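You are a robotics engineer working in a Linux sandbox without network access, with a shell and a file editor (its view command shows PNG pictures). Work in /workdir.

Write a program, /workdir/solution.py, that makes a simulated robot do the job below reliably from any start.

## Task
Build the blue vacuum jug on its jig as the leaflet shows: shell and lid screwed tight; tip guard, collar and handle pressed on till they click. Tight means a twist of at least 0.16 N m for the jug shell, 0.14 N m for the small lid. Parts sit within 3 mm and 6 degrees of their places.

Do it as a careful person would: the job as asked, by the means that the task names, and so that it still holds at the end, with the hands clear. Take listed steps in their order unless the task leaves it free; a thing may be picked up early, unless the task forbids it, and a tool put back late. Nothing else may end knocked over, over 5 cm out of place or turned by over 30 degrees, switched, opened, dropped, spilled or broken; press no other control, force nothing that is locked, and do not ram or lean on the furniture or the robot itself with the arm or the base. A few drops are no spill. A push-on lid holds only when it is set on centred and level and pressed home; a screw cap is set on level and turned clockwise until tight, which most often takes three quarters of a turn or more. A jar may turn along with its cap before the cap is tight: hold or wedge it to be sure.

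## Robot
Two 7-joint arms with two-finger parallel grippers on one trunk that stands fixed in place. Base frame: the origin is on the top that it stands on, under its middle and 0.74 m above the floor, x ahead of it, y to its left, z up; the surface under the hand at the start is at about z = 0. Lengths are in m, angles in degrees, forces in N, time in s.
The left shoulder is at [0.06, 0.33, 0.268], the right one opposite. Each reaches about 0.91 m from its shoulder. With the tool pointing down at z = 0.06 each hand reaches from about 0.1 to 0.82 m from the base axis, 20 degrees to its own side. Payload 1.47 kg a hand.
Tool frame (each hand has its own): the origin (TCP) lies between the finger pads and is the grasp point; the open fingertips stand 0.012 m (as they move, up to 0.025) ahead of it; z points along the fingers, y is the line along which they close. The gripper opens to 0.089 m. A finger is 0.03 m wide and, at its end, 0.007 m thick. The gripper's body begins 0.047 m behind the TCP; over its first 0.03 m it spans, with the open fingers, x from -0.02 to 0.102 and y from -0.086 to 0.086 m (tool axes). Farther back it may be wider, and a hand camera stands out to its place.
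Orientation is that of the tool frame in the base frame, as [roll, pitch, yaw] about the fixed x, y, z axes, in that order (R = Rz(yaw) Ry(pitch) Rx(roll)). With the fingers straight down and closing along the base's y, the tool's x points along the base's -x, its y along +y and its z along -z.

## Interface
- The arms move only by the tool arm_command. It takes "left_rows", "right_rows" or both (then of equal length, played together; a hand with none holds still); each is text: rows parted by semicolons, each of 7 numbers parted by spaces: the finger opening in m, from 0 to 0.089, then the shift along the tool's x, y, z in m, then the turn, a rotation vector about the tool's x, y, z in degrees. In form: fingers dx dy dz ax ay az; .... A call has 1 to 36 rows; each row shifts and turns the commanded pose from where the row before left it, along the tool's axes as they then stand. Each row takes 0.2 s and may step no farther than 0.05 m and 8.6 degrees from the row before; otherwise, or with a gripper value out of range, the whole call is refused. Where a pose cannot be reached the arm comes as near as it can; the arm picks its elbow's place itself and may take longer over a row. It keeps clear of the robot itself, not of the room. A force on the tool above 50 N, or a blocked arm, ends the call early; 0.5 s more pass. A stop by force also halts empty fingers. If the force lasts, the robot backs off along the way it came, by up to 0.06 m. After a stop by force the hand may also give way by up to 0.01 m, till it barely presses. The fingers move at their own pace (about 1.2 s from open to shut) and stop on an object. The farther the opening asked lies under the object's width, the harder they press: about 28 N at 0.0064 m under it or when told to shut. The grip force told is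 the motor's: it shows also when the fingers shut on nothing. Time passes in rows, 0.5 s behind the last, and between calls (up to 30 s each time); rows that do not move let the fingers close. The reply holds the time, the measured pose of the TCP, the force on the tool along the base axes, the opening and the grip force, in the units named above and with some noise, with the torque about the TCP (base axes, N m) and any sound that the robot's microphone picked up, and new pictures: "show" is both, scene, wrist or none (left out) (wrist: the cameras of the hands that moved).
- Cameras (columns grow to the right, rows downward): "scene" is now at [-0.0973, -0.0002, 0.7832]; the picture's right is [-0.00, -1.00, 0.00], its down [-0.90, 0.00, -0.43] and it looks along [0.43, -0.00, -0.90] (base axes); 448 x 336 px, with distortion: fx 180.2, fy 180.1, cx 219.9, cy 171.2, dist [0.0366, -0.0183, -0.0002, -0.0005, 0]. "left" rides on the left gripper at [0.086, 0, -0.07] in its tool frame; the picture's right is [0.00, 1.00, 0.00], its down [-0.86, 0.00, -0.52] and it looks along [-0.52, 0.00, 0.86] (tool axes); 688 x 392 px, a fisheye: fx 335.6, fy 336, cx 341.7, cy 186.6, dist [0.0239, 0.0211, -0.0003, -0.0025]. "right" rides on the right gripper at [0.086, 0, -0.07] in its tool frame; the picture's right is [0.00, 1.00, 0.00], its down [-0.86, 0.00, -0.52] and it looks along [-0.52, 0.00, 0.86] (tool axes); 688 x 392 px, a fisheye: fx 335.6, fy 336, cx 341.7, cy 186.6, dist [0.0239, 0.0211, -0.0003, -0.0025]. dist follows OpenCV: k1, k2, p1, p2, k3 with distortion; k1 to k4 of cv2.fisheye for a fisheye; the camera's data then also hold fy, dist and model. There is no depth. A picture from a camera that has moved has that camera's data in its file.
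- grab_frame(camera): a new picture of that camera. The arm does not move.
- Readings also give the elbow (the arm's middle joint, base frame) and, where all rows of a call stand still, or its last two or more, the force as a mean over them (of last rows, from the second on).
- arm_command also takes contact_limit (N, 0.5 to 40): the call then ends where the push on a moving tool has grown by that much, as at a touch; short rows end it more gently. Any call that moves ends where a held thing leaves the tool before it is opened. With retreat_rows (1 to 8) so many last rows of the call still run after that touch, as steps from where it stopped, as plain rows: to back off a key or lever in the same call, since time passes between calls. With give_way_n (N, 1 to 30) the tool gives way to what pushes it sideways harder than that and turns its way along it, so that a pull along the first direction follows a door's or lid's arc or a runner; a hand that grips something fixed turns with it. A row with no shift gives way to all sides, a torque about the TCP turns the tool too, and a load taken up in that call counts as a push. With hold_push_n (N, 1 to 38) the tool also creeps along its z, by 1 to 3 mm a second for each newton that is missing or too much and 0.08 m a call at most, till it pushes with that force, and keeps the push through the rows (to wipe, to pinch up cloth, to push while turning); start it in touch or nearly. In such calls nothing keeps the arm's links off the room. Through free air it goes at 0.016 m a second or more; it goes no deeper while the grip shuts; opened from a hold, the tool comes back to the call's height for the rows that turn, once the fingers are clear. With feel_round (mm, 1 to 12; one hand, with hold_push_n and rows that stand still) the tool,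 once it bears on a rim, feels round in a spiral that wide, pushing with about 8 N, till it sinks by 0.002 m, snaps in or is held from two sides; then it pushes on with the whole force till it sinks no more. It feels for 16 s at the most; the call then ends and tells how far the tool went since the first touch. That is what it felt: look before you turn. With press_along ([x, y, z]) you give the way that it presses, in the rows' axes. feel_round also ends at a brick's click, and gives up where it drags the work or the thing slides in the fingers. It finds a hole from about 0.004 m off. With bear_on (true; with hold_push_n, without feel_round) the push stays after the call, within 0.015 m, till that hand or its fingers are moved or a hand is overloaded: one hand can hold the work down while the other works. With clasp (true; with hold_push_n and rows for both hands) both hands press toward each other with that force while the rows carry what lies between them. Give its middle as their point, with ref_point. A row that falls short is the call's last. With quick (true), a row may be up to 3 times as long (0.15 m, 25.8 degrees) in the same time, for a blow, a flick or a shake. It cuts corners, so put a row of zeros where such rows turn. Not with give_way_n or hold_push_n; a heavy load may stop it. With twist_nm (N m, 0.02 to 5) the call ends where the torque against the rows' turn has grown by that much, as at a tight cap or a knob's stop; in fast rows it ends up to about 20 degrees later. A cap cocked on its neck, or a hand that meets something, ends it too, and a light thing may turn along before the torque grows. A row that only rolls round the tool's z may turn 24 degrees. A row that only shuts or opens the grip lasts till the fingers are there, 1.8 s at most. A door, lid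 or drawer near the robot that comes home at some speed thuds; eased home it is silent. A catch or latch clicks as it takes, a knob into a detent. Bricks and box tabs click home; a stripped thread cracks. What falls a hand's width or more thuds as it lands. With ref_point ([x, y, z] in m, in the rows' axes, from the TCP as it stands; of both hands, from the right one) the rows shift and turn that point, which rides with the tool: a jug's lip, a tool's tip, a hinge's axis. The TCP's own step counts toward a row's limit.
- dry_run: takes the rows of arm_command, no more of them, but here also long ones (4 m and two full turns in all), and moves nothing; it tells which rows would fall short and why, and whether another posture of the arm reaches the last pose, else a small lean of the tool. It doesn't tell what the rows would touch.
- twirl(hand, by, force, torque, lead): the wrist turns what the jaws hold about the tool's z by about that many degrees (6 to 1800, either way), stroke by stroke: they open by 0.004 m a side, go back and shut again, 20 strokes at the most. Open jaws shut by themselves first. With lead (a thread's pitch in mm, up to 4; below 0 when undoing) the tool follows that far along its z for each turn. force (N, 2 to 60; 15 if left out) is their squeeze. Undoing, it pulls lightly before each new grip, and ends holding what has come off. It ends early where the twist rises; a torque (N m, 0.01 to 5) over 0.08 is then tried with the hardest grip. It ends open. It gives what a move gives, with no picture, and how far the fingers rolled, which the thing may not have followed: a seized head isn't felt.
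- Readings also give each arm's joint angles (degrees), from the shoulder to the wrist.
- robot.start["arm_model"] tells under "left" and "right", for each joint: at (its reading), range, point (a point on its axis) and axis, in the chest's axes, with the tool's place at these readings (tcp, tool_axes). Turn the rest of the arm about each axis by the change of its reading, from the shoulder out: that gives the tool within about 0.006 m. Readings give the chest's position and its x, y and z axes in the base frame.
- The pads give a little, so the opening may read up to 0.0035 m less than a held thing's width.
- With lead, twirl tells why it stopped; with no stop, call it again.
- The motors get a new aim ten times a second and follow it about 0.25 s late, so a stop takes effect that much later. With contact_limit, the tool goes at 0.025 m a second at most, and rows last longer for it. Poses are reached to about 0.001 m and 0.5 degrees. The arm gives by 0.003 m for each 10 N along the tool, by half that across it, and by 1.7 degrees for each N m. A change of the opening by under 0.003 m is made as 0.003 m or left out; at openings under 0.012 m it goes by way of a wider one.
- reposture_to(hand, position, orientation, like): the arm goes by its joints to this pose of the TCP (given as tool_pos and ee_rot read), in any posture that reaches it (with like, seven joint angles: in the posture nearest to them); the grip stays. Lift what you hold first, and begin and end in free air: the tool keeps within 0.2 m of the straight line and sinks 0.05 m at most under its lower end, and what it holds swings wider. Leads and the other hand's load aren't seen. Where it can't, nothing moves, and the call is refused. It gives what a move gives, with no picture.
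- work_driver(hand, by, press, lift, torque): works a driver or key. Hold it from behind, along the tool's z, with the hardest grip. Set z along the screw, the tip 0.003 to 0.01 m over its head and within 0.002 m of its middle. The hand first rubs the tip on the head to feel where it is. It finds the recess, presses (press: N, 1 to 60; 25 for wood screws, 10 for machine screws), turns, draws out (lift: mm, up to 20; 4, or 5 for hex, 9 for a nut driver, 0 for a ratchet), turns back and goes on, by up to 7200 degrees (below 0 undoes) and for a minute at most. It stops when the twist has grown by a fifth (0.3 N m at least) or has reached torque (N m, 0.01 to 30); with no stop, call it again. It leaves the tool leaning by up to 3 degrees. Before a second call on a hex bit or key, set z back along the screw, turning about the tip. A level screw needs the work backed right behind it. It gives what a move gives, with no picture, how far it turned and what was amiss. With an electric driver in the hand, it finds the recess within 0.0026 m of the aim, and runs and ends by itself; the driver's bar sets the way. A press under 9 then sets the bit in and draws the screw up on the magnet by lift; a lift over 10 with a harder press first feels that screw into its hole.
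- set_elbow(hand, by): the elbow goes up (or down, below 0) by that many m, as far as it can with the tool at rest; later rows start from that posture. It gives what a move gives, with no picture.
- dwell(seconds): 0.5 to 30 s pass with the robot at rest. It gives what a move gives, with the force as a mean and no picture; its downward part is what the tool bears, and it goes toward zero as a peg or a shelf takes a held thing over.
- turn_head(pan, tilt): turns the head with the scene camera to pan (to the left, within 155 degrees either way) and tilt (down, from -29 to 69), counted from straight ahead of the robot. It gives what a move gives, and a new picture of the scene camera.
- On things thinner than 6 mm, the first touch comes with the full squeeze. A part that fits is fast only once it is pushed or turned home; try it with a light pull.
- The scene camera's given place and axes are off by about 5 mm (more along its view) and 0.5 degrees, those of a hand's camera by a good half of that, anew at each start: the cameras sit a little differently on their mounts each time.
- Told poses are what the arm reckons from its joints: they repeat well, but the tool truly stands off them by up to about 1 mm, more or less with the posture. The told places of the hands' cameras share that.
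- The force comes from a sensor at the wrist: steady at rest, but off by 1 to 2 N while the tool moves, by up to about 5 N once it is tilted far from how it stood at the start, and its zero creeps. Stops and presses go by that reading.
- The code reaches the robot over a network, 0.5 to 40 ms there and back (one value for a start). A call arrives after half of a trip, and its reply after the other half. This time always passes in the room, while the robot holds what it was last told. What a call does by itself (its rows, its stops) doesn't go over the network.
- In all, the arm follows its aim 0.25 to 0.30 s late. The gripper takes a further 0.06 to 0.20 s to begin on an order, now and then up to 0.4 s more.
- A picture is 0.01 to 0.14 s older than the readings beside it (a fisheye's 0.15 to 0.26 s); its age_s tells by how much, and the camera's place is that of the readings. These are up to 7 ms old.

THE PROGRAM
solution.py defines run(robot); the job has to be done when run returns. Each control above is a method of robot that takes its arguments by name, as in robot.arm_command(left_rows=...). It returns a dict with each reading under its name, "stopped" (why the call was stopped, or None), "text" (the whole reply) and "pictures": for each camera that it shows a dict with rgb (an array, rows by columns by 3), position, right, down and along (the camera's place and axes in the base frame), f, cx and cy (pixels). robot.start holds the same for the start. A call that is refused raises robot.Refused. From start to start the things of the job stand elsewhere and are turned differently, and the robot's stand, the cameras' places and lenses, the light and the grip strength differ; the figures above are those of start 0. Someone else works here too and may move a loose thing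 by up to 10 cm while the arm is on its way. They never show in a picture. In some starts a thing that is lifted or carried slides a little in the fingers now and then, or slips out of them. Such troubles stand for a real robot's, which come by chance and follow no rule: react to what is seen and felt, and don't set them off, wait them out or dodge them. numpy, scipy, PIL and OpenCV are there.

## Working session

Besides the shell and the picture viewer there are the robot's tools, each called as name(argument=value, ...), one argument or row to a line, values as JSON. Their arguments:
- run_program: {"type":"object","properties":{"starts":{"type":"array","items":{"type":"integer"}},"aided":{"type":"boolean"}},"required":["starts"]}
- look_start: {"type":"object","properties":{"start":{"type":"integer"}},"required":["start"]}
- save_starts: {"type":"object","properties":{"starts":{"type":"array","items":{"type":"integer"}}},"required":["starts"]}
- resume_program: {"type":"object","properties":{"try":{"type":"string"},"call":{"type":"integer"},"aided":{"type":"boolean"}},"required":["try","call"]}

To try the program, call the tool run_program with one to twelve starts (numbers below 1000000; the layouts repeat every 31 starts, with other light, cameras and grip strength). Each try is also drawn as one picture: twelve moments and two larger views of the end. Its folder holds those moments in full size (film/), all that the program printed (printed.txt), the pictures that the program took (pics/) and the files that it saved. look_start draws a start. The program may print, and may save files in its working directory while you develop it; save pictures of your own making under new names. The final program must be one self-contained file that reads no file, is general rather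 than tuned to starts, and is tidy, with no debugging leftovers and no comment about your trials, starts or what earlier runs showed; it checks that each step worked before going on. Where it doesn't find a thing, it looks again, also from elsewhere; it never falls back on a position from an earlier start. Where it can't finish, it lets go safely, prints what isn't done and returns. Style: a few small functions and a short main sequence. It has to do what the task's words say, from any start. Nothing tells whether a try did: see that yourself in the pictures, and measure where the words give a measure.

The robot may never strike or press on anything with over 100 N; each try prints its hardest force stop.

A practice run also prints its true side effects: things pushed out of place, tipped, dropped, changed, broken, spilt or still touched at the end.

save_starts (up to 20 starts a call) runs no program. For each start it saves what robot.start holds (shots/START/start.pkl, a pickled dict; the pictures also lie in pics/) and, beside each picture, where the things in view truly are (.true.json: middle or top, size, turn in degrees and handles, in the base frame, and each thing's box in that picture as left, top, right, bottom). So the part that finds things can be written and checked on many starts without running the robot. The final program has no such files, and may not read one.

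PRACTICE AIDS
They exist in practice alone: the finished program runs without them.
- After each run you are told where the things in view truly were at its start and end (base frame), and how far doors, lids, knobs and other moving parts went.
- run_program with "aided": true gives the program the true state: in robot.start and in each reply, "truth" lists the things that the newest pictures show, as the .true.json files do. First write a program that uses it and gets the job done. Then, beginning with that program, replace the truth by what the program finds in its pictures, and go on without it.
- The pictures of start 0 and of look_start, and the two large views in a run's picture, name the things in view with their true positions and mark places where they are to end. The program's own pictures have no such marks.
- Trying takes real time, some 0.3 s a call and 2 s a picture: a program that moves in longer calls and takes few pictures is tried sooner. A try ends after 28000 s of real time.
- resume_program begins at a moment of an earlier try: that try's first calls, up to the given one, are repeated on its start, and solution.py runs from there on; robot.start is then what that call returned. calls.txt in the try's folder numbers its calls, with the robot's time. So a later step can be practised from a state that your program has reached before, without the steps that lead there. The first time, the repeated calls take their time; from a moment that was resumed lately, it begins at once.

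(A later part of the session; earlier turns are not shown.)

```bash
cd /workdir && cat src/7_work.py
```

```text
# ---------------------------------------------------------------- handling

def close_look(cell, arm, part, reach, spins=None):
    """Bring the part's pose up to date from a picture; tells whether the picture, if it covers the place, shows it."""
    view = arm.look(cell.blinds(part))
    if math.isnan(view.agreement(part.shape, cell.where[part])):
        return True
    pose = view.locate(part, cell.where[part], reach, spins)
    if part is LINER and pose.tilt < 45:
        pose = view.fit(part.shape, pose, np.array([MM, MM, 2 * MM, 1, 1, 0]))
    else:
        pose = Pose([*pose.p[:2], cell.where[part].p[2]], pose.R)
    seen = view.agreement(part.shape, pose) > 0.8 * part.least(pose)
    if seen:
        cell.enter(part, pose)
    return seen


def approach(cell, choices):
    """Go to a part by the first of the plans that works; returns the arm and the grip."""
    for arm, load, q in choices:
        if arm.allowed(q[None])[0]:
            arm.fingers(load.hold.opening)
            if arm.travel(q, cell.solids()) and arm.can_follow(taking(cell.where[load.part] @ load.pose.inverse())):
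                return arm, load
            cell.park(arm)
    raise Trouble("there is no way to it")


def close_in(cell, arm, load):
    """Look at the part from near by, bring the fingers round it, look once more and grip it."""
    part, grip = load.part, load.pose.inverse()
    planned = cell.where[part] @ grip
    seen = close_look(cell, arm, part, 0.010, NEARLY if part is HANDLE else None)
    tool = cell.where[part] @ grip
    if not seen or norm(tool.p - planned.p) > 0.012 or (planned.inverse() @ tool).angle > 12:
        raise Trouble("it is not where it was")
    if arm.room_at(taking(tool), around(cell, load, cell.where)).min() < -0.003:
        cell.in_work = None
        raise Trouble("this grip would bring the arm too near to something")
    arm.move(tool.backed(0.055))
    if arm.move(tool.backed(0.003), step=0.01, contact_limit=8):
        arm.halt("it met something beside the part")
    arm.settle(tool)
    close_look(cell, arm, part, 0.003, [0])
    arm.settle(cell.where[part] @ grip)
    arm.grasp(load, cell.where[part])


def take(cell, choices):
    """Go to a part, grip it and lift it; returns the arm. A posture in which that fails is not tried again."""
    arm, load = approach(cell, choices)
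    part, posture, cell.in_work = load.part, arm.joints, load.part
    try:
        close_in(cell, arm, load)
    except Trouble:
        arm.shun(posture)
        raise
    del cell.where[part]
    arm.load.sighting = Sighting(arm.look(cell.blinds(part)), part.shape, arm.load_pose)
    if part is not cell.engaged:
        lift(cell, arm)
    return arm


def lift(cell, arm):
    """Lift the load off what it is on: a hand's breadth off the bench, or clear of the jug."""
    step, place = STEP_OF[arm.load.part], arm.load_pose.p
    on_jug = norm((place - step.seats(cell.where[JIG])[0].p)[:2]) < 0.04
    arm.move(lifted(arm.aimed, 0.016), step=0.004)
    arm.move(lifted(arm.aimed, max(0.044, (step.clear + 0.02 - place[2]) * on_jug)), step=0.011)
    arm.check_grip()


def swings(arm):
    """The frame between the pads, and the poses that the load would have after a swing there."""
    pads = arm.pose.backed(0.006 - finger_reach(arm.width))
    return pads, [pads @ Pose(R=turn("y", angle)) @ pads.inverse() @ arm.load_pose for angle in range(-24, 25)]


def refit_load(arm, view):
    """See how far the part has slid, swung or rolled between the pads since it was taken; tells whether it is seen."""
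    part, edges, tool = arm.load.part, arm.load.sighting, arm.pose
    pads, swung = swings(arm)
    swung = [pose for pose in swung if view.outline(edges, pose)[2] > 0.6] or [arm.load_pose]
    drops = np.array([drop * MM / 2 * down for drop in range(-4, 25) for down in (tool.R[:, 2], -UP)])
    play = np.array([0.3 * MM, 0.3 * MM, MM, 0.1, 0.1, 0.1])
    poses = [arm.load_pose, view.fit(edges, arm.load_pose, play, pads),
             view.fit(edges, slide(edges, swung, drops, [view]), play + [0, 0, 0, 0, 1, 0], pads)]
    shares = np.nan_to_num([view.agreement(edges, pose, 0.1) for pose in poses])
    pose = poses[np.argmax(shares > max(shares) - (0.04 if part.tumbled else 0.12))]
    if part in (COLLAR, LID):
        pose = edges.turned(view, pose)
    if max(shares) > 0.35:
        arm.load.pose = tool.inverse() @ pose
    return max(shares) > 0.35


def watch_handle(cell, arm):
    """Held by its side, the handle shows too little of itself to the hand's own camera. So the other hand's finds out
    how it hangs above its stand."""
    stand, views = cell.where[STAND], cell.look_around(arm.load_pose.apply(0.03 * UP), 0.21)
    cell.park(cell.other(arm))
    if len(views) < 2:
        return
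    for view in views:
        view.blinds.append(hand_shape(arm.width).at(arm.pose))
    shifts = MM * np.array(list(itertools.product(range(-10, 11), range(-3, 4), range(-10, 11)))) @ arm.pose.R.T
    pose = fit_all(HANDLE.shape, slide(HANDLE.shape, swings(arm)[1][::2], shifts, views), views)
    seen = fit_all(STAND.shape, slide(STAND.shape, [stand], square(0.008, 0.7 * MM), views), views)
    if min(agreed(HANDLE, pose, views), agreed(STAND, seen, views)) > 0.4:
        top = STAND.shape.height * UP
        arm.load.pose = arm.pose.inverse() @ pose.shifted(stand.apply(top) - seen.apply(top))


def aim(arm, pose):
    """The tool's pose that brings the part in the hand to that pose."""
    return pose @ arm.load.pose.inverse()


def let_go(arm):
    if arm.load:
        arm.release()
    arm.withdraw()


def carry(arm, choices):
    """Bring the load above a spot of the first of the choices that has one in reach; returns that spot."""
    for spots in filter(None, choices):
        way = arm.go(putting(spots, arm.load), holder(arm.load.part, spots))
        if way:
            return way[1] @ arm.load.pose
    raise Trouble("there is no way to a free place")


def put_down(cell, arm, choices):
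    """Set the load down on the bench. If it is not seen to stand as it should, its place stays in doubt."""
    part, toppled = arm.load.part, arm.load.rest.p[2] > 0
    for _ in range(2):
        spot = carry(arm, choices)
        pegged = part is HANDLE and spot.tilt < 45
        if pegged:
            watch_handle(cell, arm)
        seen = pegged or refit_load(arm, arm.look())
        true = seen and (spot.inverse() @ arm.load_pose).angle < 8
        if true or not seen:
            break
    arm.settle(aim(arm, Pose(spot.p + 0.04 * UP, (spot if true else arm.load_pose).R)), arm.load.pose.p)
    arm.rise(-0.025, step=0.01, contact_limit=6)
    height = (lower_in if pegged and true else lower)(arm, spot, 0.003 if true else 0.02)
    let_go(arm)
    cell.where[part] = spot
    if true and height < 0.005 and not toppled:
        cell.in_work = None


def restage(cell, step):
    """Move a part to a better place on the bench; tells whether there was a way to."""
    choices, spots = restage_plans(cell, step)
    if choices:
        print(f"moving the {step.part.name} to a free place")
        put_down(cell, take(cell, choices), [spots])
    return bool(choices)


def drag(cell, part):
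    """Set the shut fingertips on a part that no grip gets at, and draw it a little way into the open."""
    for arm in sorted(cell.arms, key=lambda arm: norm(arm.shoulder - cell.where[part].p)):
        arm.fingers(0)
        way = next(filter(None, (arm.go(ways, [part]) for ways in draggings(cell, part))), None)
        if way:
            print(f"drawing the {part.name} into the open")
            cell.in_work = part
            if arm.rise(-0.06, step=0.005, contact_limit=3):
                arm.move(arm.aimed.shifted(way[2].p - way[1].p), step=0.003, hold_push_n=3)
            arm.withdraw()
            return True
    return False


def line_up(cell, arm, step, seat):
    """The seat, corrected by where a picture shows the step's base."""
    view = arm.look()
    if not refit_load(arm, view) or (Pose(R=seat.R.T) @ arm.load_pose).angle > 13:
        raise Trouble("it does not sit in the fingers as it did")
    view.blinds += [step.part.solid(arm.load_pose), *cell.blinds(step.base)]
    known = cell.where[step.base]
    seen = view.fit(step.base.shape, view.locate(step.base, known, 0.003, [0]), np.array([MM, MM, 0, 0, 0, 0]))
    share = view.agreement(step.base.shape, seen, 0.15)
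    if share < 0.25 and step.base in cell.built:
        cell.built.remove(step.base)
        raise Trouble(f"the {step.base.name} is not seen in its place")
    seen = seen if share > 0.8 * step.base.plain else known
    R = cell.where[COLLAR].R if step.part is HANDLE else seat.R
    return Pose([*(seen.apply(step.base.shape.height * UP) - step.beside * R[:, 0])[:2], seat.p[2]], R)


def bring_over(cell, arm, step):
    """Bring the load close above its seat, lined up with it; returns the seat."""
    way = arm.go(seating(cell, step, arm.load), [JIG, *cell.built])
    if not way:
        raise Trouble("there is no way to the jig")
    seat = (way[1] @ arm.load.pose).shifted((step.home - step.touch) * UP)
    arm.check_grip()
    for height in [step.clear + 0.015] + [step.touch + 0.012] * (step.part is SHELL):
        if arm.move(aim(arm, seat.shifted((height - step.home) * UP)), step=0.01, contact_limit=6):
            raise Trouble("it meets something on its way down")
        seat = line_up(cell, arm, step, seat)
        arm.settle(aim(arm, seat.shifted((height - step.home - 0.008) * UP)), arm.load.pose.p)
    return seat


def inspect(cell, arm, step, seat):
    """Whether a picture shows the part where it should sit."""
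    part, view = step.part, arm.look(cell.blinds(step.part))
    spins = part.headings if part is LID else NEARLY if len(part.headings) > 1 else [0]
    pose = fit_all(part.shape, view.locate(part, seat, 0.003, spins), [view])
    seen = agreed(part, pose, [view]) > 0.8 * part.plain
    if seen and part is LINER:  # it may lean a little on the cushion, which the gasket has to allow for
        cell.where[part] = Pose([*pose.p[:2], seat.p[2]], pose.R)
    if seen and part is COLLAR:  # the handle has to follow its socket
        cell.where[part] = Pose(seat.p, turn("z", pose.yaw))
    return seen and step.sits(pose, seat, 0.004)


def put_on(cell, arm, step):
    """Bring the load home. A click or a tight thread shows that it is there; else a picture has to."""
    part = step.part
    seat = Pose([*arm.load_pose.p[:2], step.home]) if part is cell.engaged else bring_over(cell, arm, step)
    cell.heard = ""
    for action in step.actions:
        action(arm, step, seat)
    if step.fastens:
        cell.built.append(part)
    cell.where[part] = seat
    let_go(arm)
    if inspect(cell, arm, step, seat):
        cell.built += [part] * (not step.fastens)
    elif step.fastens:
        print(f"the {part.name} is fast, though the picture does not show it quite in its place")
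    else:
        raise Trouble("it is not seen in its place")


def empty_hand(cell, arm):
    """Set down what the hand has taken up, unless that is fast on the jug, and draw the hand back from things."""
    if arm.holds() and arm.load.sighting and arm.load.part not in (cell.engaged, *cell.built):
        part, step = arm.load.part, STEP_OF[arm.load.part]
        if arm.load_pose.p[2] < step.clear + 0.02:
            lift(cell, arm)
        rests = [*(rest for rest, _ in part.tumbled), arm.load_pose]
        put_down(cell, arm, [standings(cell, step), *(lyings(cell, part, rest.R) for rest in rests)])
    if arm.load or arm.room(arm.joints[None], cell.solids())[0] < 0.02:
        let_go(arm)


def clear_hands(cell):
    """Bring both hands to their rests, empty. A part that was still in work is no longer known to be anywhere."""
    for arm in cell.arms:
        empty_hand(cell, arm)
    if cell.in_work not in (None, *cell.built):
        cell.lose(cell.in_work)
    cell.in_work = None
    cell.park_both()


def find_again(cell, step):
    """Hunt for a part, first on the jug if it was lost there. It may have fallen into its place or be caught in it."""
    part, seat = step.part, step.seats(cell.where[JIG])[0]
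    half = np.array([0.04, 0.04, (step.clear + 0.02 - step.home) / 2])
    middle = seat.p + (half[2] + part.shape.middle[2] - part.shape.depth(seat.R)) * UP
    near = cell.last[part].p[2] > 0.01 and norm((cell.last[part].p - seat.p)[:2]) < 0.08
    cell.recover(part, [(middle, half, [seat])] * bool(near))
    pose = cell.where[part]
    if not step.fastens and step.sits(pose, seat, 0.006):
        cell.built.append(part)
    elif step.caught and step.sits(pose, Pose([*seat.p[:2], np.clip(pose.p[2], step.home, step.caught)]), 0.003):
        cell.engaged = part
    elif cell.engaged is part:
        cell.engaged = None


def make_room(cell, step):
    """Move a later part that would be out of reach at its turn; tells whether there was one."""
    return any(not seat_plans(cell, later, 1) and restage(cell, later) for later in STEPS[STEPS.index(step) + 1:])


def clear_round(cell, part):
    """Move away a loose part that lies close to this one, which may shift with it; tells whether there was one."""
    points = cell.where[part].apply(np.vstack(part.shape.hulls))
    gaps = {other: other.solid(pose)(points).min() for other, pose in cell.where.items()
            if other in STEP_OF and other not in (part, *cell.built) and not holder(other, [pose])}
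    moved = any(gaps[other] < 0.04 and restage(cell, STEP_OF[other]) for other in sorted(gaps, key=gaps.get))
    if moved:
        cell.lose(part)
    return moved


def work_on(cell, step):
    """Put the part on, or else move it to where that can be done from."""
    part, choices = step.part, seat_plans(cell, step)
    if choices:
        put_on(cell, take(cell, choices), step)
    elif part is cell.engaged or not (restage(cell, step) or clear_round(cell, part) or drag(cell, part)):
        raise Trouble("no arm can reach it")


def install(cell, step):
    """Work on a step till it is done. After a trouble the hands are cleared and what is in doubt is looked for."""
    troubles = []
    for attempt in range(20):
        try:
            clear_hands(cell)
            cell.review([each.part for each in STEPS if each.part not in cell.built])
            for each in [each for each in STEPS if each.part in cell.missing]:
                find_again(cell, each)
            if step.part in cell.built:
                return
            due = next(each for each in STEPS if each.part not in cell.built)
            if attempt > 8 or not make_room(cell, due):
                work_on(cell, due)
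        except Trouble as trouble:
            troubles.append(f"{(cell.in_work or step.part).name}: {trouble}")
            print(troubles[-1])
            if troubles.count(troubles[-1]) == 5:
                break
    raise Trouble(f"the {step.part.name} does not go on")


def stand_down(cell):
    """Leave both hands empty and clear of the work. What can go nowhere else is set down where it is."""
    for _ in range(3):
        try:
            return clear_hands(cell)
        except Trouble as trouble:
            print(f"the hands are not clear: {trouble}")
        for arm in cell.arms:
            if arm.load:
                with contextlib.suppress(Trouble):
                    arm.rise(-arm.load_pose.p[2], contact_limit=4)
                    let_go(arm)


def run(robot):
    cell = Cell(robot)
    try:
        cell.get_ready()
        for step in STEPS:
            install(cell, step)
    except Trouble as trouble:
        print(f"giving up: {trouble}")
    stand_down(cell)
    left = [step.part.name for step in STEPS if step.part not in cell.built]
    print("not done: " + ", ".join(left) if left else "the jug is built")
```

```bash
cd /workdir && cat src/4_arms.py
```

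```text
# ---------------------------------------------------------------- arms

CAMERA = Pose([0.086, 0, -0.07], turn("y", -31) @ turn("z", 90))
COLUMN = Shape([(0, 0), (68, 0), (80, 35), (80, 100), (62, 135), (62, 320), (0, 320)], rims=[(62, 320)])
GIRTH = np.array([(0, -0.034, 0, 0.018), (0, 0.034, 0, 0.018)])  # the robot keeps these balls off its columns too
PADS = 18
LONGEST_LEG, LOADED_LEG = np.array([50, 50, 50, 50, 30, 30, 70]), 0.08
BENDING = 0.25 * MM
POSTURES = np.array([[-0.7 * swing, -10, swing, 130, 0, 55, 0] for swing in (0, -30, 30, -60, 60)], float)


def finger_reach(opening):
    """How far the fingertips stand ahead of the TCP; the jaws swing on 55 mm links."""
    return math.sqrt(0.055 ** 2 - (opening / 2 - 0.009) ** 2) - 0.030


def hand_balls(opening, load=None):
    """Balls (x, y, z, radius; tool frame) that cover the hand, those of the pads first and those of its load last."""
    tip, half = finger_reach(opening), opening / 2
    balls = [(x, s * (half + r), tip - back, r) for s in (-1, 1) for x in (-0.011, 0, 0.011)
             for back, r in ((0.004, 0.004), (0.016, 0.006), (0.030, 0.007))]
    for s in (-1, 1):
        balls += [(0, s * (half + 0.014), tip - 0.047, 0.014), (0, s * (half + 0.030), tip - 0.070, 0.013)]
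        balls += [(x, s * 0.042, -0.059, 0.013) for x in (-0.015, 0.015)]
        balls += [(0, s * 0.022, z, 0.034) for z in (-0.080, -0.120)]
    balls += [(-0.04, 0, -0.098, 0.026), (0.055, 0, -0.105, 0.015), (0.088, 0, -0.080, 0.024)]
    balls += [(0, 0, z, 0.046) for z in (-0.170, -0.215, -0.255)]
    return np.vstack([balls, load.balls]) if load else np.array(balls)


def gap(balls, pose, solids):
    """The least gap between the solids and balls that ride with the pose."""
    return min((solid(pose.apply(balls[:, :3])) - balls[:, 3]).min() for solid in solids)


def lifted(tool, height):
    """The tool raised by that much. Near an arm's column, which bulges, it is drawn outward too."""
    away = (tool.p - [0.06, math.copysign(0.33, tool.p[1]), 0]) * [1, 1, 0]
    return tool.shifted(height * (UP + away / norm(away) * np.clip((0.15 - norm(away)) / 0.09, 0, 0.5)))


def hand_shape(opening):
    """The fingers and the hand's body, as far as they stand in the camera's way."""
    tip, half = finger_reach(opening) / MM, opening / 2 / MM
    finger = [(16, half + 0.5, half + 9, tip - 45, tip + 1), (13, half + 4, half + 18, tip - 60, tip - 7),
              (17, max(half - 14, 0), half + 42, -75, tip - 42), (36, 0, 57, -150, -45)]
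    return Shape(blocks=[[(-x, x), sorted((s * inner, s * outer)), (back, front)]
                         for x, inner, outer, back, front in finger for s in (-1, 1)])


@dataclass
class Load:
    """A part in the hand, how it is held and its pose in the tool frame. `cost` tells how awkward the grip is, `rest`
    is how the part can be set down from it, and `swing` how far it may swing (radians)."""
    part: Thing
    hold: "Hold"
    pose: Pose
    cost: float = 0.0
    rest: Pose = field(default_factory=Pose)
    sighting: Sighting = None
    swing: float = 0.0

    @property
    def balls(self):
        points = np.vstack(self.part.shape.hulls)
        points = self.pose.apply(points[np.linspace(0, len(points) - 1, 60).astype(int)])
        return np.column_stack([points, 2 * MM + self.swing * norm(points)])


class Chain:
    """Kinematics of one arm, for many postures at a time (joint angles in degrees)."""

    def __init__(self, model, chest):
        self.zero, self.range = np.array(model["at"]), np.array(model["range"])
        self.points = np.array(model["point"] + [model["tcp"]]) + chest
        self.axes = np.array(model["axis"]) / norm(model["axis"])[:, None]
        self.tool = np.array(model["tool_axes"]).T

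    def forward(self, q):
        """Tool places and axes, and the joints' places and axes."""
        R, p = np.tile(np.eye(3), (len(q), 1, 1)), np.tile(self.points[0], (len(q), 1))
        places, axes = [], []
        for i, angle in enumerate(np.radians(q - self.zero).T[..., None, None]):
            places.append(p)
            axes.append(R @ self.axes[i])
            cross = np.cross(np.eye(3), self.axes[i])
            R = R @ (np.eye(3) + np.sin(angle) * cross + (1 - np.cos(angle)) * (cross @ cross))
            p = p + R @ (self.points[i + 1] - self.points[i])
        return p, R @ self.tool, np.stack(places, 1), np.stack(axes, 1)

    def solve(self, poses, seeds, steps=25):
        """Postures near the seeds that reach the poses, and which of them do. Joint 3 stays as seeded."""
        goal_p, goal_R = np.array([g.p for g in poses]), np.array([g.R for g in poses])
        q = np.array(seeds, float)
        for _ in range(steps):
            p, R, places, axes = self.forward(q)
            error = np.hstack([goal_p - p, 0.3 * Rotation.from_matrix(goal_R @ R.transpose(0, 2, 1)).as_rotvec()])
            J = np.concatenate([np.cross(axes, p[:, None] - places), 0.3 * axes], 2)
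            J[:, 2] = 0
            step = (J @ np.linalg.solve(J.transpose(0, 2, 1) @ J + 1e-4 * np.eye(6), error[..., None]))[..., 0]
            q += np.degrees(step) * np.minimum(1, 0.6 / (abs(step).max(1, keepdims=True) + 1e-9))
            q[:, ::2] = wrap(q[:, ::2])
        return q, (norm(error) < 0.5 * MM) & (self.slack(q) > 1)

    def slack(self, q):
        return np.minimum(q - self.range[:, 0], self.range[:, 1] - q).min(1)

    def balls(self, q, hand):
        """Centres of balls that cover hand, wrist, forearm, elbow and upper arm, and their radii."""
        p, R, places, axes = self.forward(q)
        shoulder, elbow, wrist = places[:, 1], places[:, 3], places[:, 4]
        along = np.sign(((elbow - wrist) * axes[:, 4]).sum(1, keepdims=True)) * axes[:, 4]
        links = [wrist + k * along for k in (0, 0.08, 0.16, 0.24)]
        links += [elbow + k * axes[:, 3] for k in (-0.07, 0, 0.07)]
        links += [shoulder + k * (places[:, 2] - shoulder) for k in (0.65, 0.35)]
        centres = np.concatenate([p[:, None] + hand[:, :3] @ R.transpose(0, 2, 1), np.stack(links, 1)], 1)
        return centres, np.append(hand[:, 3], [0.062] * len(links))


class Arm:
    """One arm: its readings, its camera, straight moves of the tool and planned moves by the joints."""

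    def __init__(self, cell, side):
        self.cell, self.side = cell, side
        self.chain = Chain(cell.robot.start["arm_model"][side], cell.robot.start["chest position"])
        self.shoulder = self.chain.points[0]
        self.outward = 1 if side == "left" else -1
        self.opening = OPEN
        self.aimed = self.pose
        self.mount = Pose()
        self.load = None
        self.shunned, self.trail = np.full((1, 7), 999.0), []

    def reading(self, name):
        return self.cell.readings[f"{self.side}_{name}"]

    @property
    def pose(self):
        return Pose(self.reading("tool_pos"), turn("xyz", self.reading("ee_rot")))

    @property
    def joints(self):
        return np.array(self.reading("joint angles"))

    @property
    def wound(self):
        """How far the wrist is turned clockwise from the middle of its range."""
        return -self.outward * self.joints[6]

    @property
    def width(self):
        return self.reading("grip_width")

    @property
    def force(self):
        return np.array(self.reading("force"))

    @property
    def load_pose(self):
        return self.pose @ self.load.pose

    def rows(self, poses):
        """One row for each of the poses. Rows count from the commanded pose, `aimed`."""
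        steps = [a.inverse() @ b for a, b in zip([self.aimed, *poses], poses)]
        rows = [(self.opening, *step.p, *Rotation.from_matrix(step.R).as_rotvec(degrees=True)) for step in steps]
        return {f"{self.side}_rows": "; ".join(" ".join(f"{value:.6f}" for value in row) for row in rows)}

    def can_follow(self, poses):
        """Whether the robot would let the tool go on through the poses. If not, this posture is shunned from now on."""
        short = "fall short" in self.cell.robot.dry_run(**self.rows(poses))["text"]
        if short:
            self.shun(self.joints)
        return not short

    def follow(self, poses, **options):
        """Lead the tool through the poses."""
        reply = self.cell.call("arm_command", **self.rows(poses), **options)
        way, self.aimed = poses[-1].p - self.aimed.p, poses[-1]
        if "on the row's line" in reply["text"]:
            self.aimed = self.aimed.shifted(way * (way @ (self.pose.p - self.aimed.p)) / max(way @ way, 1e-12))
        elif "hold_push_n" in options and not reply["stopped"]:
            self.aimed = Pose(self.pose.p, self.aimed.R)
        elif reply["stopped"] or norm(self.pose.p - self.aimed.p) > 0.005 + MM * norm(self.force):
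            self.aimed = self.pose
            why = reply["stopped"] or "it fell short"
            if "twist_nm" not in options or "left the tool" in why or "its limit" in why:
                self.halt(why)
        return reply

    def halt(self, why):
        """The arm runs on a little after a stop, and further rows count from where it comes to rest."""
        self.cell.call("dwell", seconds=0.5)
        self.aimed, self.cell.stopped_at = self.pose, self.pose.p
        raise Trouble(f"the {self.side} hand did not get there ({why})")

    def wait(self, rows=1, **options):
        return self.follow([self.aimed] * rows, **options)

    def fingers(self, opening):
        self.opening = float(np.clip(opening, 0, OPEN))
        self.wait(2)

    def move(self, goal, step=0.02, **options):
        """Move the tool along a straight line; tells whether a touch ended the move."""
        now = self.aimed
        by = np.append(goal.p - now.p, Rotation.from_matrix(goal.R @ now.R.T).as_rotvec(degrees=True))
        count = int(np.clip(math.ceil(max(norm(by[:3]) / step, norm(by[3:]) / 6)), 1, 36))
        return bool(self.follow([nudged(now, by * (k + 1) / count) for k in range(count)], **options)["stopped"])

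    def rise(self, height, step=0.02, **options):
        return self.move(self.aimed.shifted(height * UP), step, **options)

    def ease(self):
        """Take back a push that was held through a call."""
        self.wait(8, hold_push_n=1, give_way_n=1)

    def press(self, force, done):
        """Bear down step by step, up to that force or till `done(how far the tool has sunk)`, then ease off.
        The arm bends outward under the push, so its aim is led inward against that."""
        start, slack = self.pose.p, self.force
        inward = (self.shoulder - start) * [1, 1, 0] / norm((self.shoulder - start)[:2])
        while (self.force - slack)[2] < force and not done(start[2] - self.pose.p[2]):
            aside = (start - self.pose.p + BENDING * (self.force - slack)) * [0.7, 0.7, 0]
            depth = np.clip((force - (self.force - slack)[2]) * BENDING, MM, 2 * MM)
            self.move(self.aimed.shifted(aside + depth * (0.4 * inward - UP)))
        self.move(Pose([*start[:2], self.pose.p[2] + 0.5 * MM], self.aimed.R), step=0.003)

    def twist(self, about, degrees, rate=6, **options):
        """Turn the tool clockwise about the vertical through a point; tells whether a torque ended the turn."""
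        count = math.ceil(abs(degrees) / rate)
        poses = [self.aimed.spun(-degrees * (k + 1) / count, about) for k in range(count)]
        return bool(self.follow(poses, **options)["stopped"])

    def settle(self, goal, point=(0, 0, 0)):
        """Move to the goal, and correct what the arm's sag and coarse steps leave over at a point of the tool frame."""
        self.move(goal)
        miss = goal.apply(point) - self.pose.apply(point)
        if abs(miss).max() > 0.65 * MM:
            self.move(goal.shifted(miss.round(3) * (abs(miss) > 0.65 * MM)))

    def grasp(self, load, pose):
        """Shut the fingers on a part that lies at `pose`; they centre it between them."""
        self.load = replace(load)
        self.fingers(load.hold.width - load.hold.squeeze)
        self.load.pose = load.pose.shifted(self.pose.inverse().apply((pose @ load.pose.inverse()).p) * [1, 0, 1])
        self.check_grip()

    def holds(self):
        """Whether the fingers stand and press as they should on the part that they took."""
        if not self.load:
            return False
        if self.reading("gripper_force") < 1:
            self.wait(3)
        hold = self.load.hold
        return -min(0.0035, 0.8 * hold.squeeze) < self.width - hold.width < 0.003 and self.reading("gripper_force") > 1

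    def check_grip(self):
        if not self.holds():
            raise Trouble(f"the fingers stand at {self.width / MM:.1f} mm, not at {self.load.hold.width / MM:.1f}")

    def release(self):
        self.cell.last[self.load.part] = self.load_pose
        opening, self.load = self.load.hold.width + 0.009, None
        self.fingers(opening)

    def withdraw(self):
        """Draw the hand back along its fingers, or upward where there is no room behind it."""
        goals = [self.aimed.backed(back).shifted(up * UP) for back, up in ((0.057, 0), (0.04, 0.04), (0, 0.057))]
        rooms = np.minimum(self.room_at(goals, self.cell.solids([self.cell.in_work])), 0.002)
        for room, goal in sorted(zip(rooms, goals), key=lambda pair: -pair[0]):
            if room > rooms.max() - 0.004 and self.can_follow([goal]):
                self.move(self.aimed.shifted(0.2 * (goal.p - self.aimed.p)), step=0.004)
                self.move(goal)
                return

    def look(self, blinds=()):
        picture = self.wait(show="wrist")["pictures"][self.side]
        return View(picture, self.mount, [hand_shape(self.width).at(self.pose), *blinds])

    def room(self, q, solids, opening=None, load=None):
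        """For each posture, the least gap to the solids, the bench and the robot itself."""
        hand, bare = hand_balls(self.width if opening is None else opening, load or self.load), len(hand_balls(OPEN))
        centres, radii = self.chain.balls(q, np.vstack([GIRTH, hand]))
        column = COLUMN.distance(centres[:, :len(hand) + 4] - self.shoulder * [1, 1, 0]) - radii[:len(hand) + 4]
        centres, radii = centres[:, 2:], radii[2:]
        gaps = np.min([solid(centres) for solid in solids], 0) - radii
        above = (centres[..., 2] - radii)[:, :bare]
        above[:, :PADS] += np.where(above[:, :PADS] > -2 * MM, 1, 0)
        other = self.cell.other(self)
        others, other_radii = other.chain.balls(other.joints[None], hand_balls(OPEN, other.load)[PADS:])
        between = (norm(centres[:, PADS:, None] - others[0]) - radii[PADS:, None] - other_radii).min((1, 2))
        beside = (cylinder(Pose(other.shoulder), 0.085, -0.3, 0.05)(centres) - radii).min(1)
        return np.min([gaps.min(1), above.min(1), column.min(1), between - 0.03, beside - 0.01], 0)

    def room_at(self, poses, solids):
        """The room that the arm would have at each of the poses, going there from its present posture."""
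        q, good = self.chain.solve(poses, [self.joints] * len(poses))
        return np.where(good, self.room(q, solids), -1)

    def shun(self, posture):
        self.shunned = np.vstack([self.shunned, posture])

    def allowed(self, q):
        """Which postures are neither folded far back nor like one that has not worked."""
        return (q[:, 1] > -60) & (abs(q[:, None, :6] - self.shunned[:, :6]).max(2).min(1) > 5)

    def options(self, ways, solids, opening=None, load=None):
        """Rank the postures in which the arm can go each way (a list of tool poses) without a touch.

        Returns (cost, index of the way, posture at its first pose), the cheapest first."""
        index = np.repeat(np.arange(len(ways)), len(POSTURES))
        wrists = np.array([way[0].p - 0.25 * way[0].R[:, 2] for way in ways])[index] - self.shoulder
        q = np.tile(POSTURES, (len(ways), 1))
        q[:, 0] -= self.outward * np.degrees(np.arctan2(wrists[:, 1], wrists[:, 0]))
        cost, first = abs(q[:, 2]) / 60, None
        for k in range(len(ways[0])):
            before = q
            q, good = self.chain.solve([ways[i][k] for i in index], q, steps=12 if k else 35)
            room = self.room(q, solids, opening, load)
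            good &= (room > 0.002) & self.allowed(q) & ((k == 0) | (abs(q - before).max(1) < 70))
            cost = cost + np.maximum(0, 1 - room / 0.025) ** 2 * 8 + np.maximum(0, 1 - self.chain.slack(q) / 25) * 2
            cost = cost + np.maximum(0, 1 - q[:, 3] / 60) * 4 + np.maximum(0, -45 - q[:, 1]) / 5 + abs(q[:, 6]) / 200
            first = (first if k else q)[good]
            q, cost, index = q[good], cost[good], index[good]
            if not len(q):
                return []
        return [(cost[i], index[i], first[i]) for i in np.argsort(cost)]

    def route(self, goal, solids, swing=0.2):
        """The postures of a clear way from the present one to `goal`, a low one with a load; empty if there is none.
        The postures that the arm has lately come through are among those tried."""
        ends, solids = np.array([self.joints, goal]), [*solids, lambda points: points[..., 2]]
        places, axes = self.chain.forward(ends)[:2]
        back = (places[0] - places[1]) * [1, 1, 0] / (norm((places[0] - places[1])[:2]) + MM)
        shifts = [aside + z * UP for z in (0.05, 0.12, 0.22) for aside in (np.zeros(3), *circle(0.07, 0, 4))]
        shifts += [k * back + z * UP for k in (0.09, 0.14) for z in (0.01, -0.06, -0.12)] * bool(self.load)
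        poses = [Pose(p + by, R) for p, R in zip(places, axes) for by in shifts]
        vias, good = self.chain.solve(poses, np.repeat(ends, len(shifts), 0), steps=15)
        rests = [[pan, lift - 25, 0, 115 - lift, 0, 65 + 2 * lift, ends[:, 6].mean()]
                 for pan in (0, 30, 60) for lift in (-5, 10)]
        nodes = np.vstack([ends, vias[good], rests, *self.trail[-12:]])
        load = self.load and replace(self.load, swing=swing)
        gaps = self.room(nodes, solids, load=load)
        usable = (gaps > 0.015) & self.allowed(nodes) | (np.arange(len(nodes)) < 2)
        nodes, gaps = nodes[usable], np.minimum(0.02, gaps[usable] - 0.003)
        heights = self.chain.forward(nodes)[0][:, 2] * bool(load)
        lengths = norm((nodes[:, None] - nodes) * [1, 1, 1, 1, 0.4, 0.6, 0.2]) + 25
        costs = lengths * (1 + ((heights[:, None] + heights) / 0.3) ** 4)
        clear = set()
        while True:
            total, before = dijkstra(costs, indices=0, return_predecessors=True)
            if total[1] == np.inf:
                return []
            path = [1]
            while path[0]:
                path.insert(0, before[path[0]])
            for a, b in set(zip(path, path[1:])) - clear:
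                t = np.linspace(0, 1, 5 + int(abs(nodes[a] - nodes[b]).max() / 2))
                along = np.clip(np.minimum(t, 1 - t) * lengths[a, b] / 60 - 0.3, 0, 1)
                wanted = along * 0.02 + (1 - along) * np.where(t < 0.5, gaps[a], gaps[b])
                if (self.room(nodes[a] + np.outer(t, nodes[b] - nodes[a]), solids, load=load) >= wanted).all():
                    clear.add((a, b))
                else:
                    costs[a, b] = np.inf
            if clear.issuperset(zip(path, path[1:])):
                return list(nodes[path])

    def legs(self, path):
        """Postures along the path, so close that the tool neither strays far between them nor flings a load."""
        for a, b in zip(path, path[1:]):
            carried = norm(np.subtract(*self.chain.forward(np.array([a, b]))[0])) * bool(self.load)
            yield from np.linspace(a, b, 2 + int(max(*abs((b - a) / LONGEST_LEG), carried / LOADED_LEG)))[1:]

    def travel(self, goal, solids):
        """Go by the joints to the posture `goal`; tells whether it got there."""
        path = self.route(goal, solids) or self.route(goal, solids, swing=0.05)
        self.trail += path[:-1]
        for q in self.legs(path):
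            pose = Pose(*(part[0] for part in self.chain.forward(q[None])[:2]))
            try:
                reply = self.cell.call("reposture_to", hand=self.side, position=pose.p.tolist(), like=q.tolist(),
                                       orientation=Rotation.from_matrix(pose.R).as_euler("xyz", degrees=True).tolist())
            except Trouble:
                self.shun(q)
                return False
            self.aimed = pose
            if reply["stopped"] or norm(self.force) > 20:
                self.shun(goal)
                self.halt(reply["stopped"] or "it touches something")
        return bool(path)

    def go(self, ways, skip=()):
        """Go to the first pose of the best of the ways that can be reached; returns that way, or None."""
        for _, index, q in self.options(ways, self.cell.solids(skip))[:8]:
            if self.travel(q, self.cell.solids()):
                return ways[index]
        return None
```

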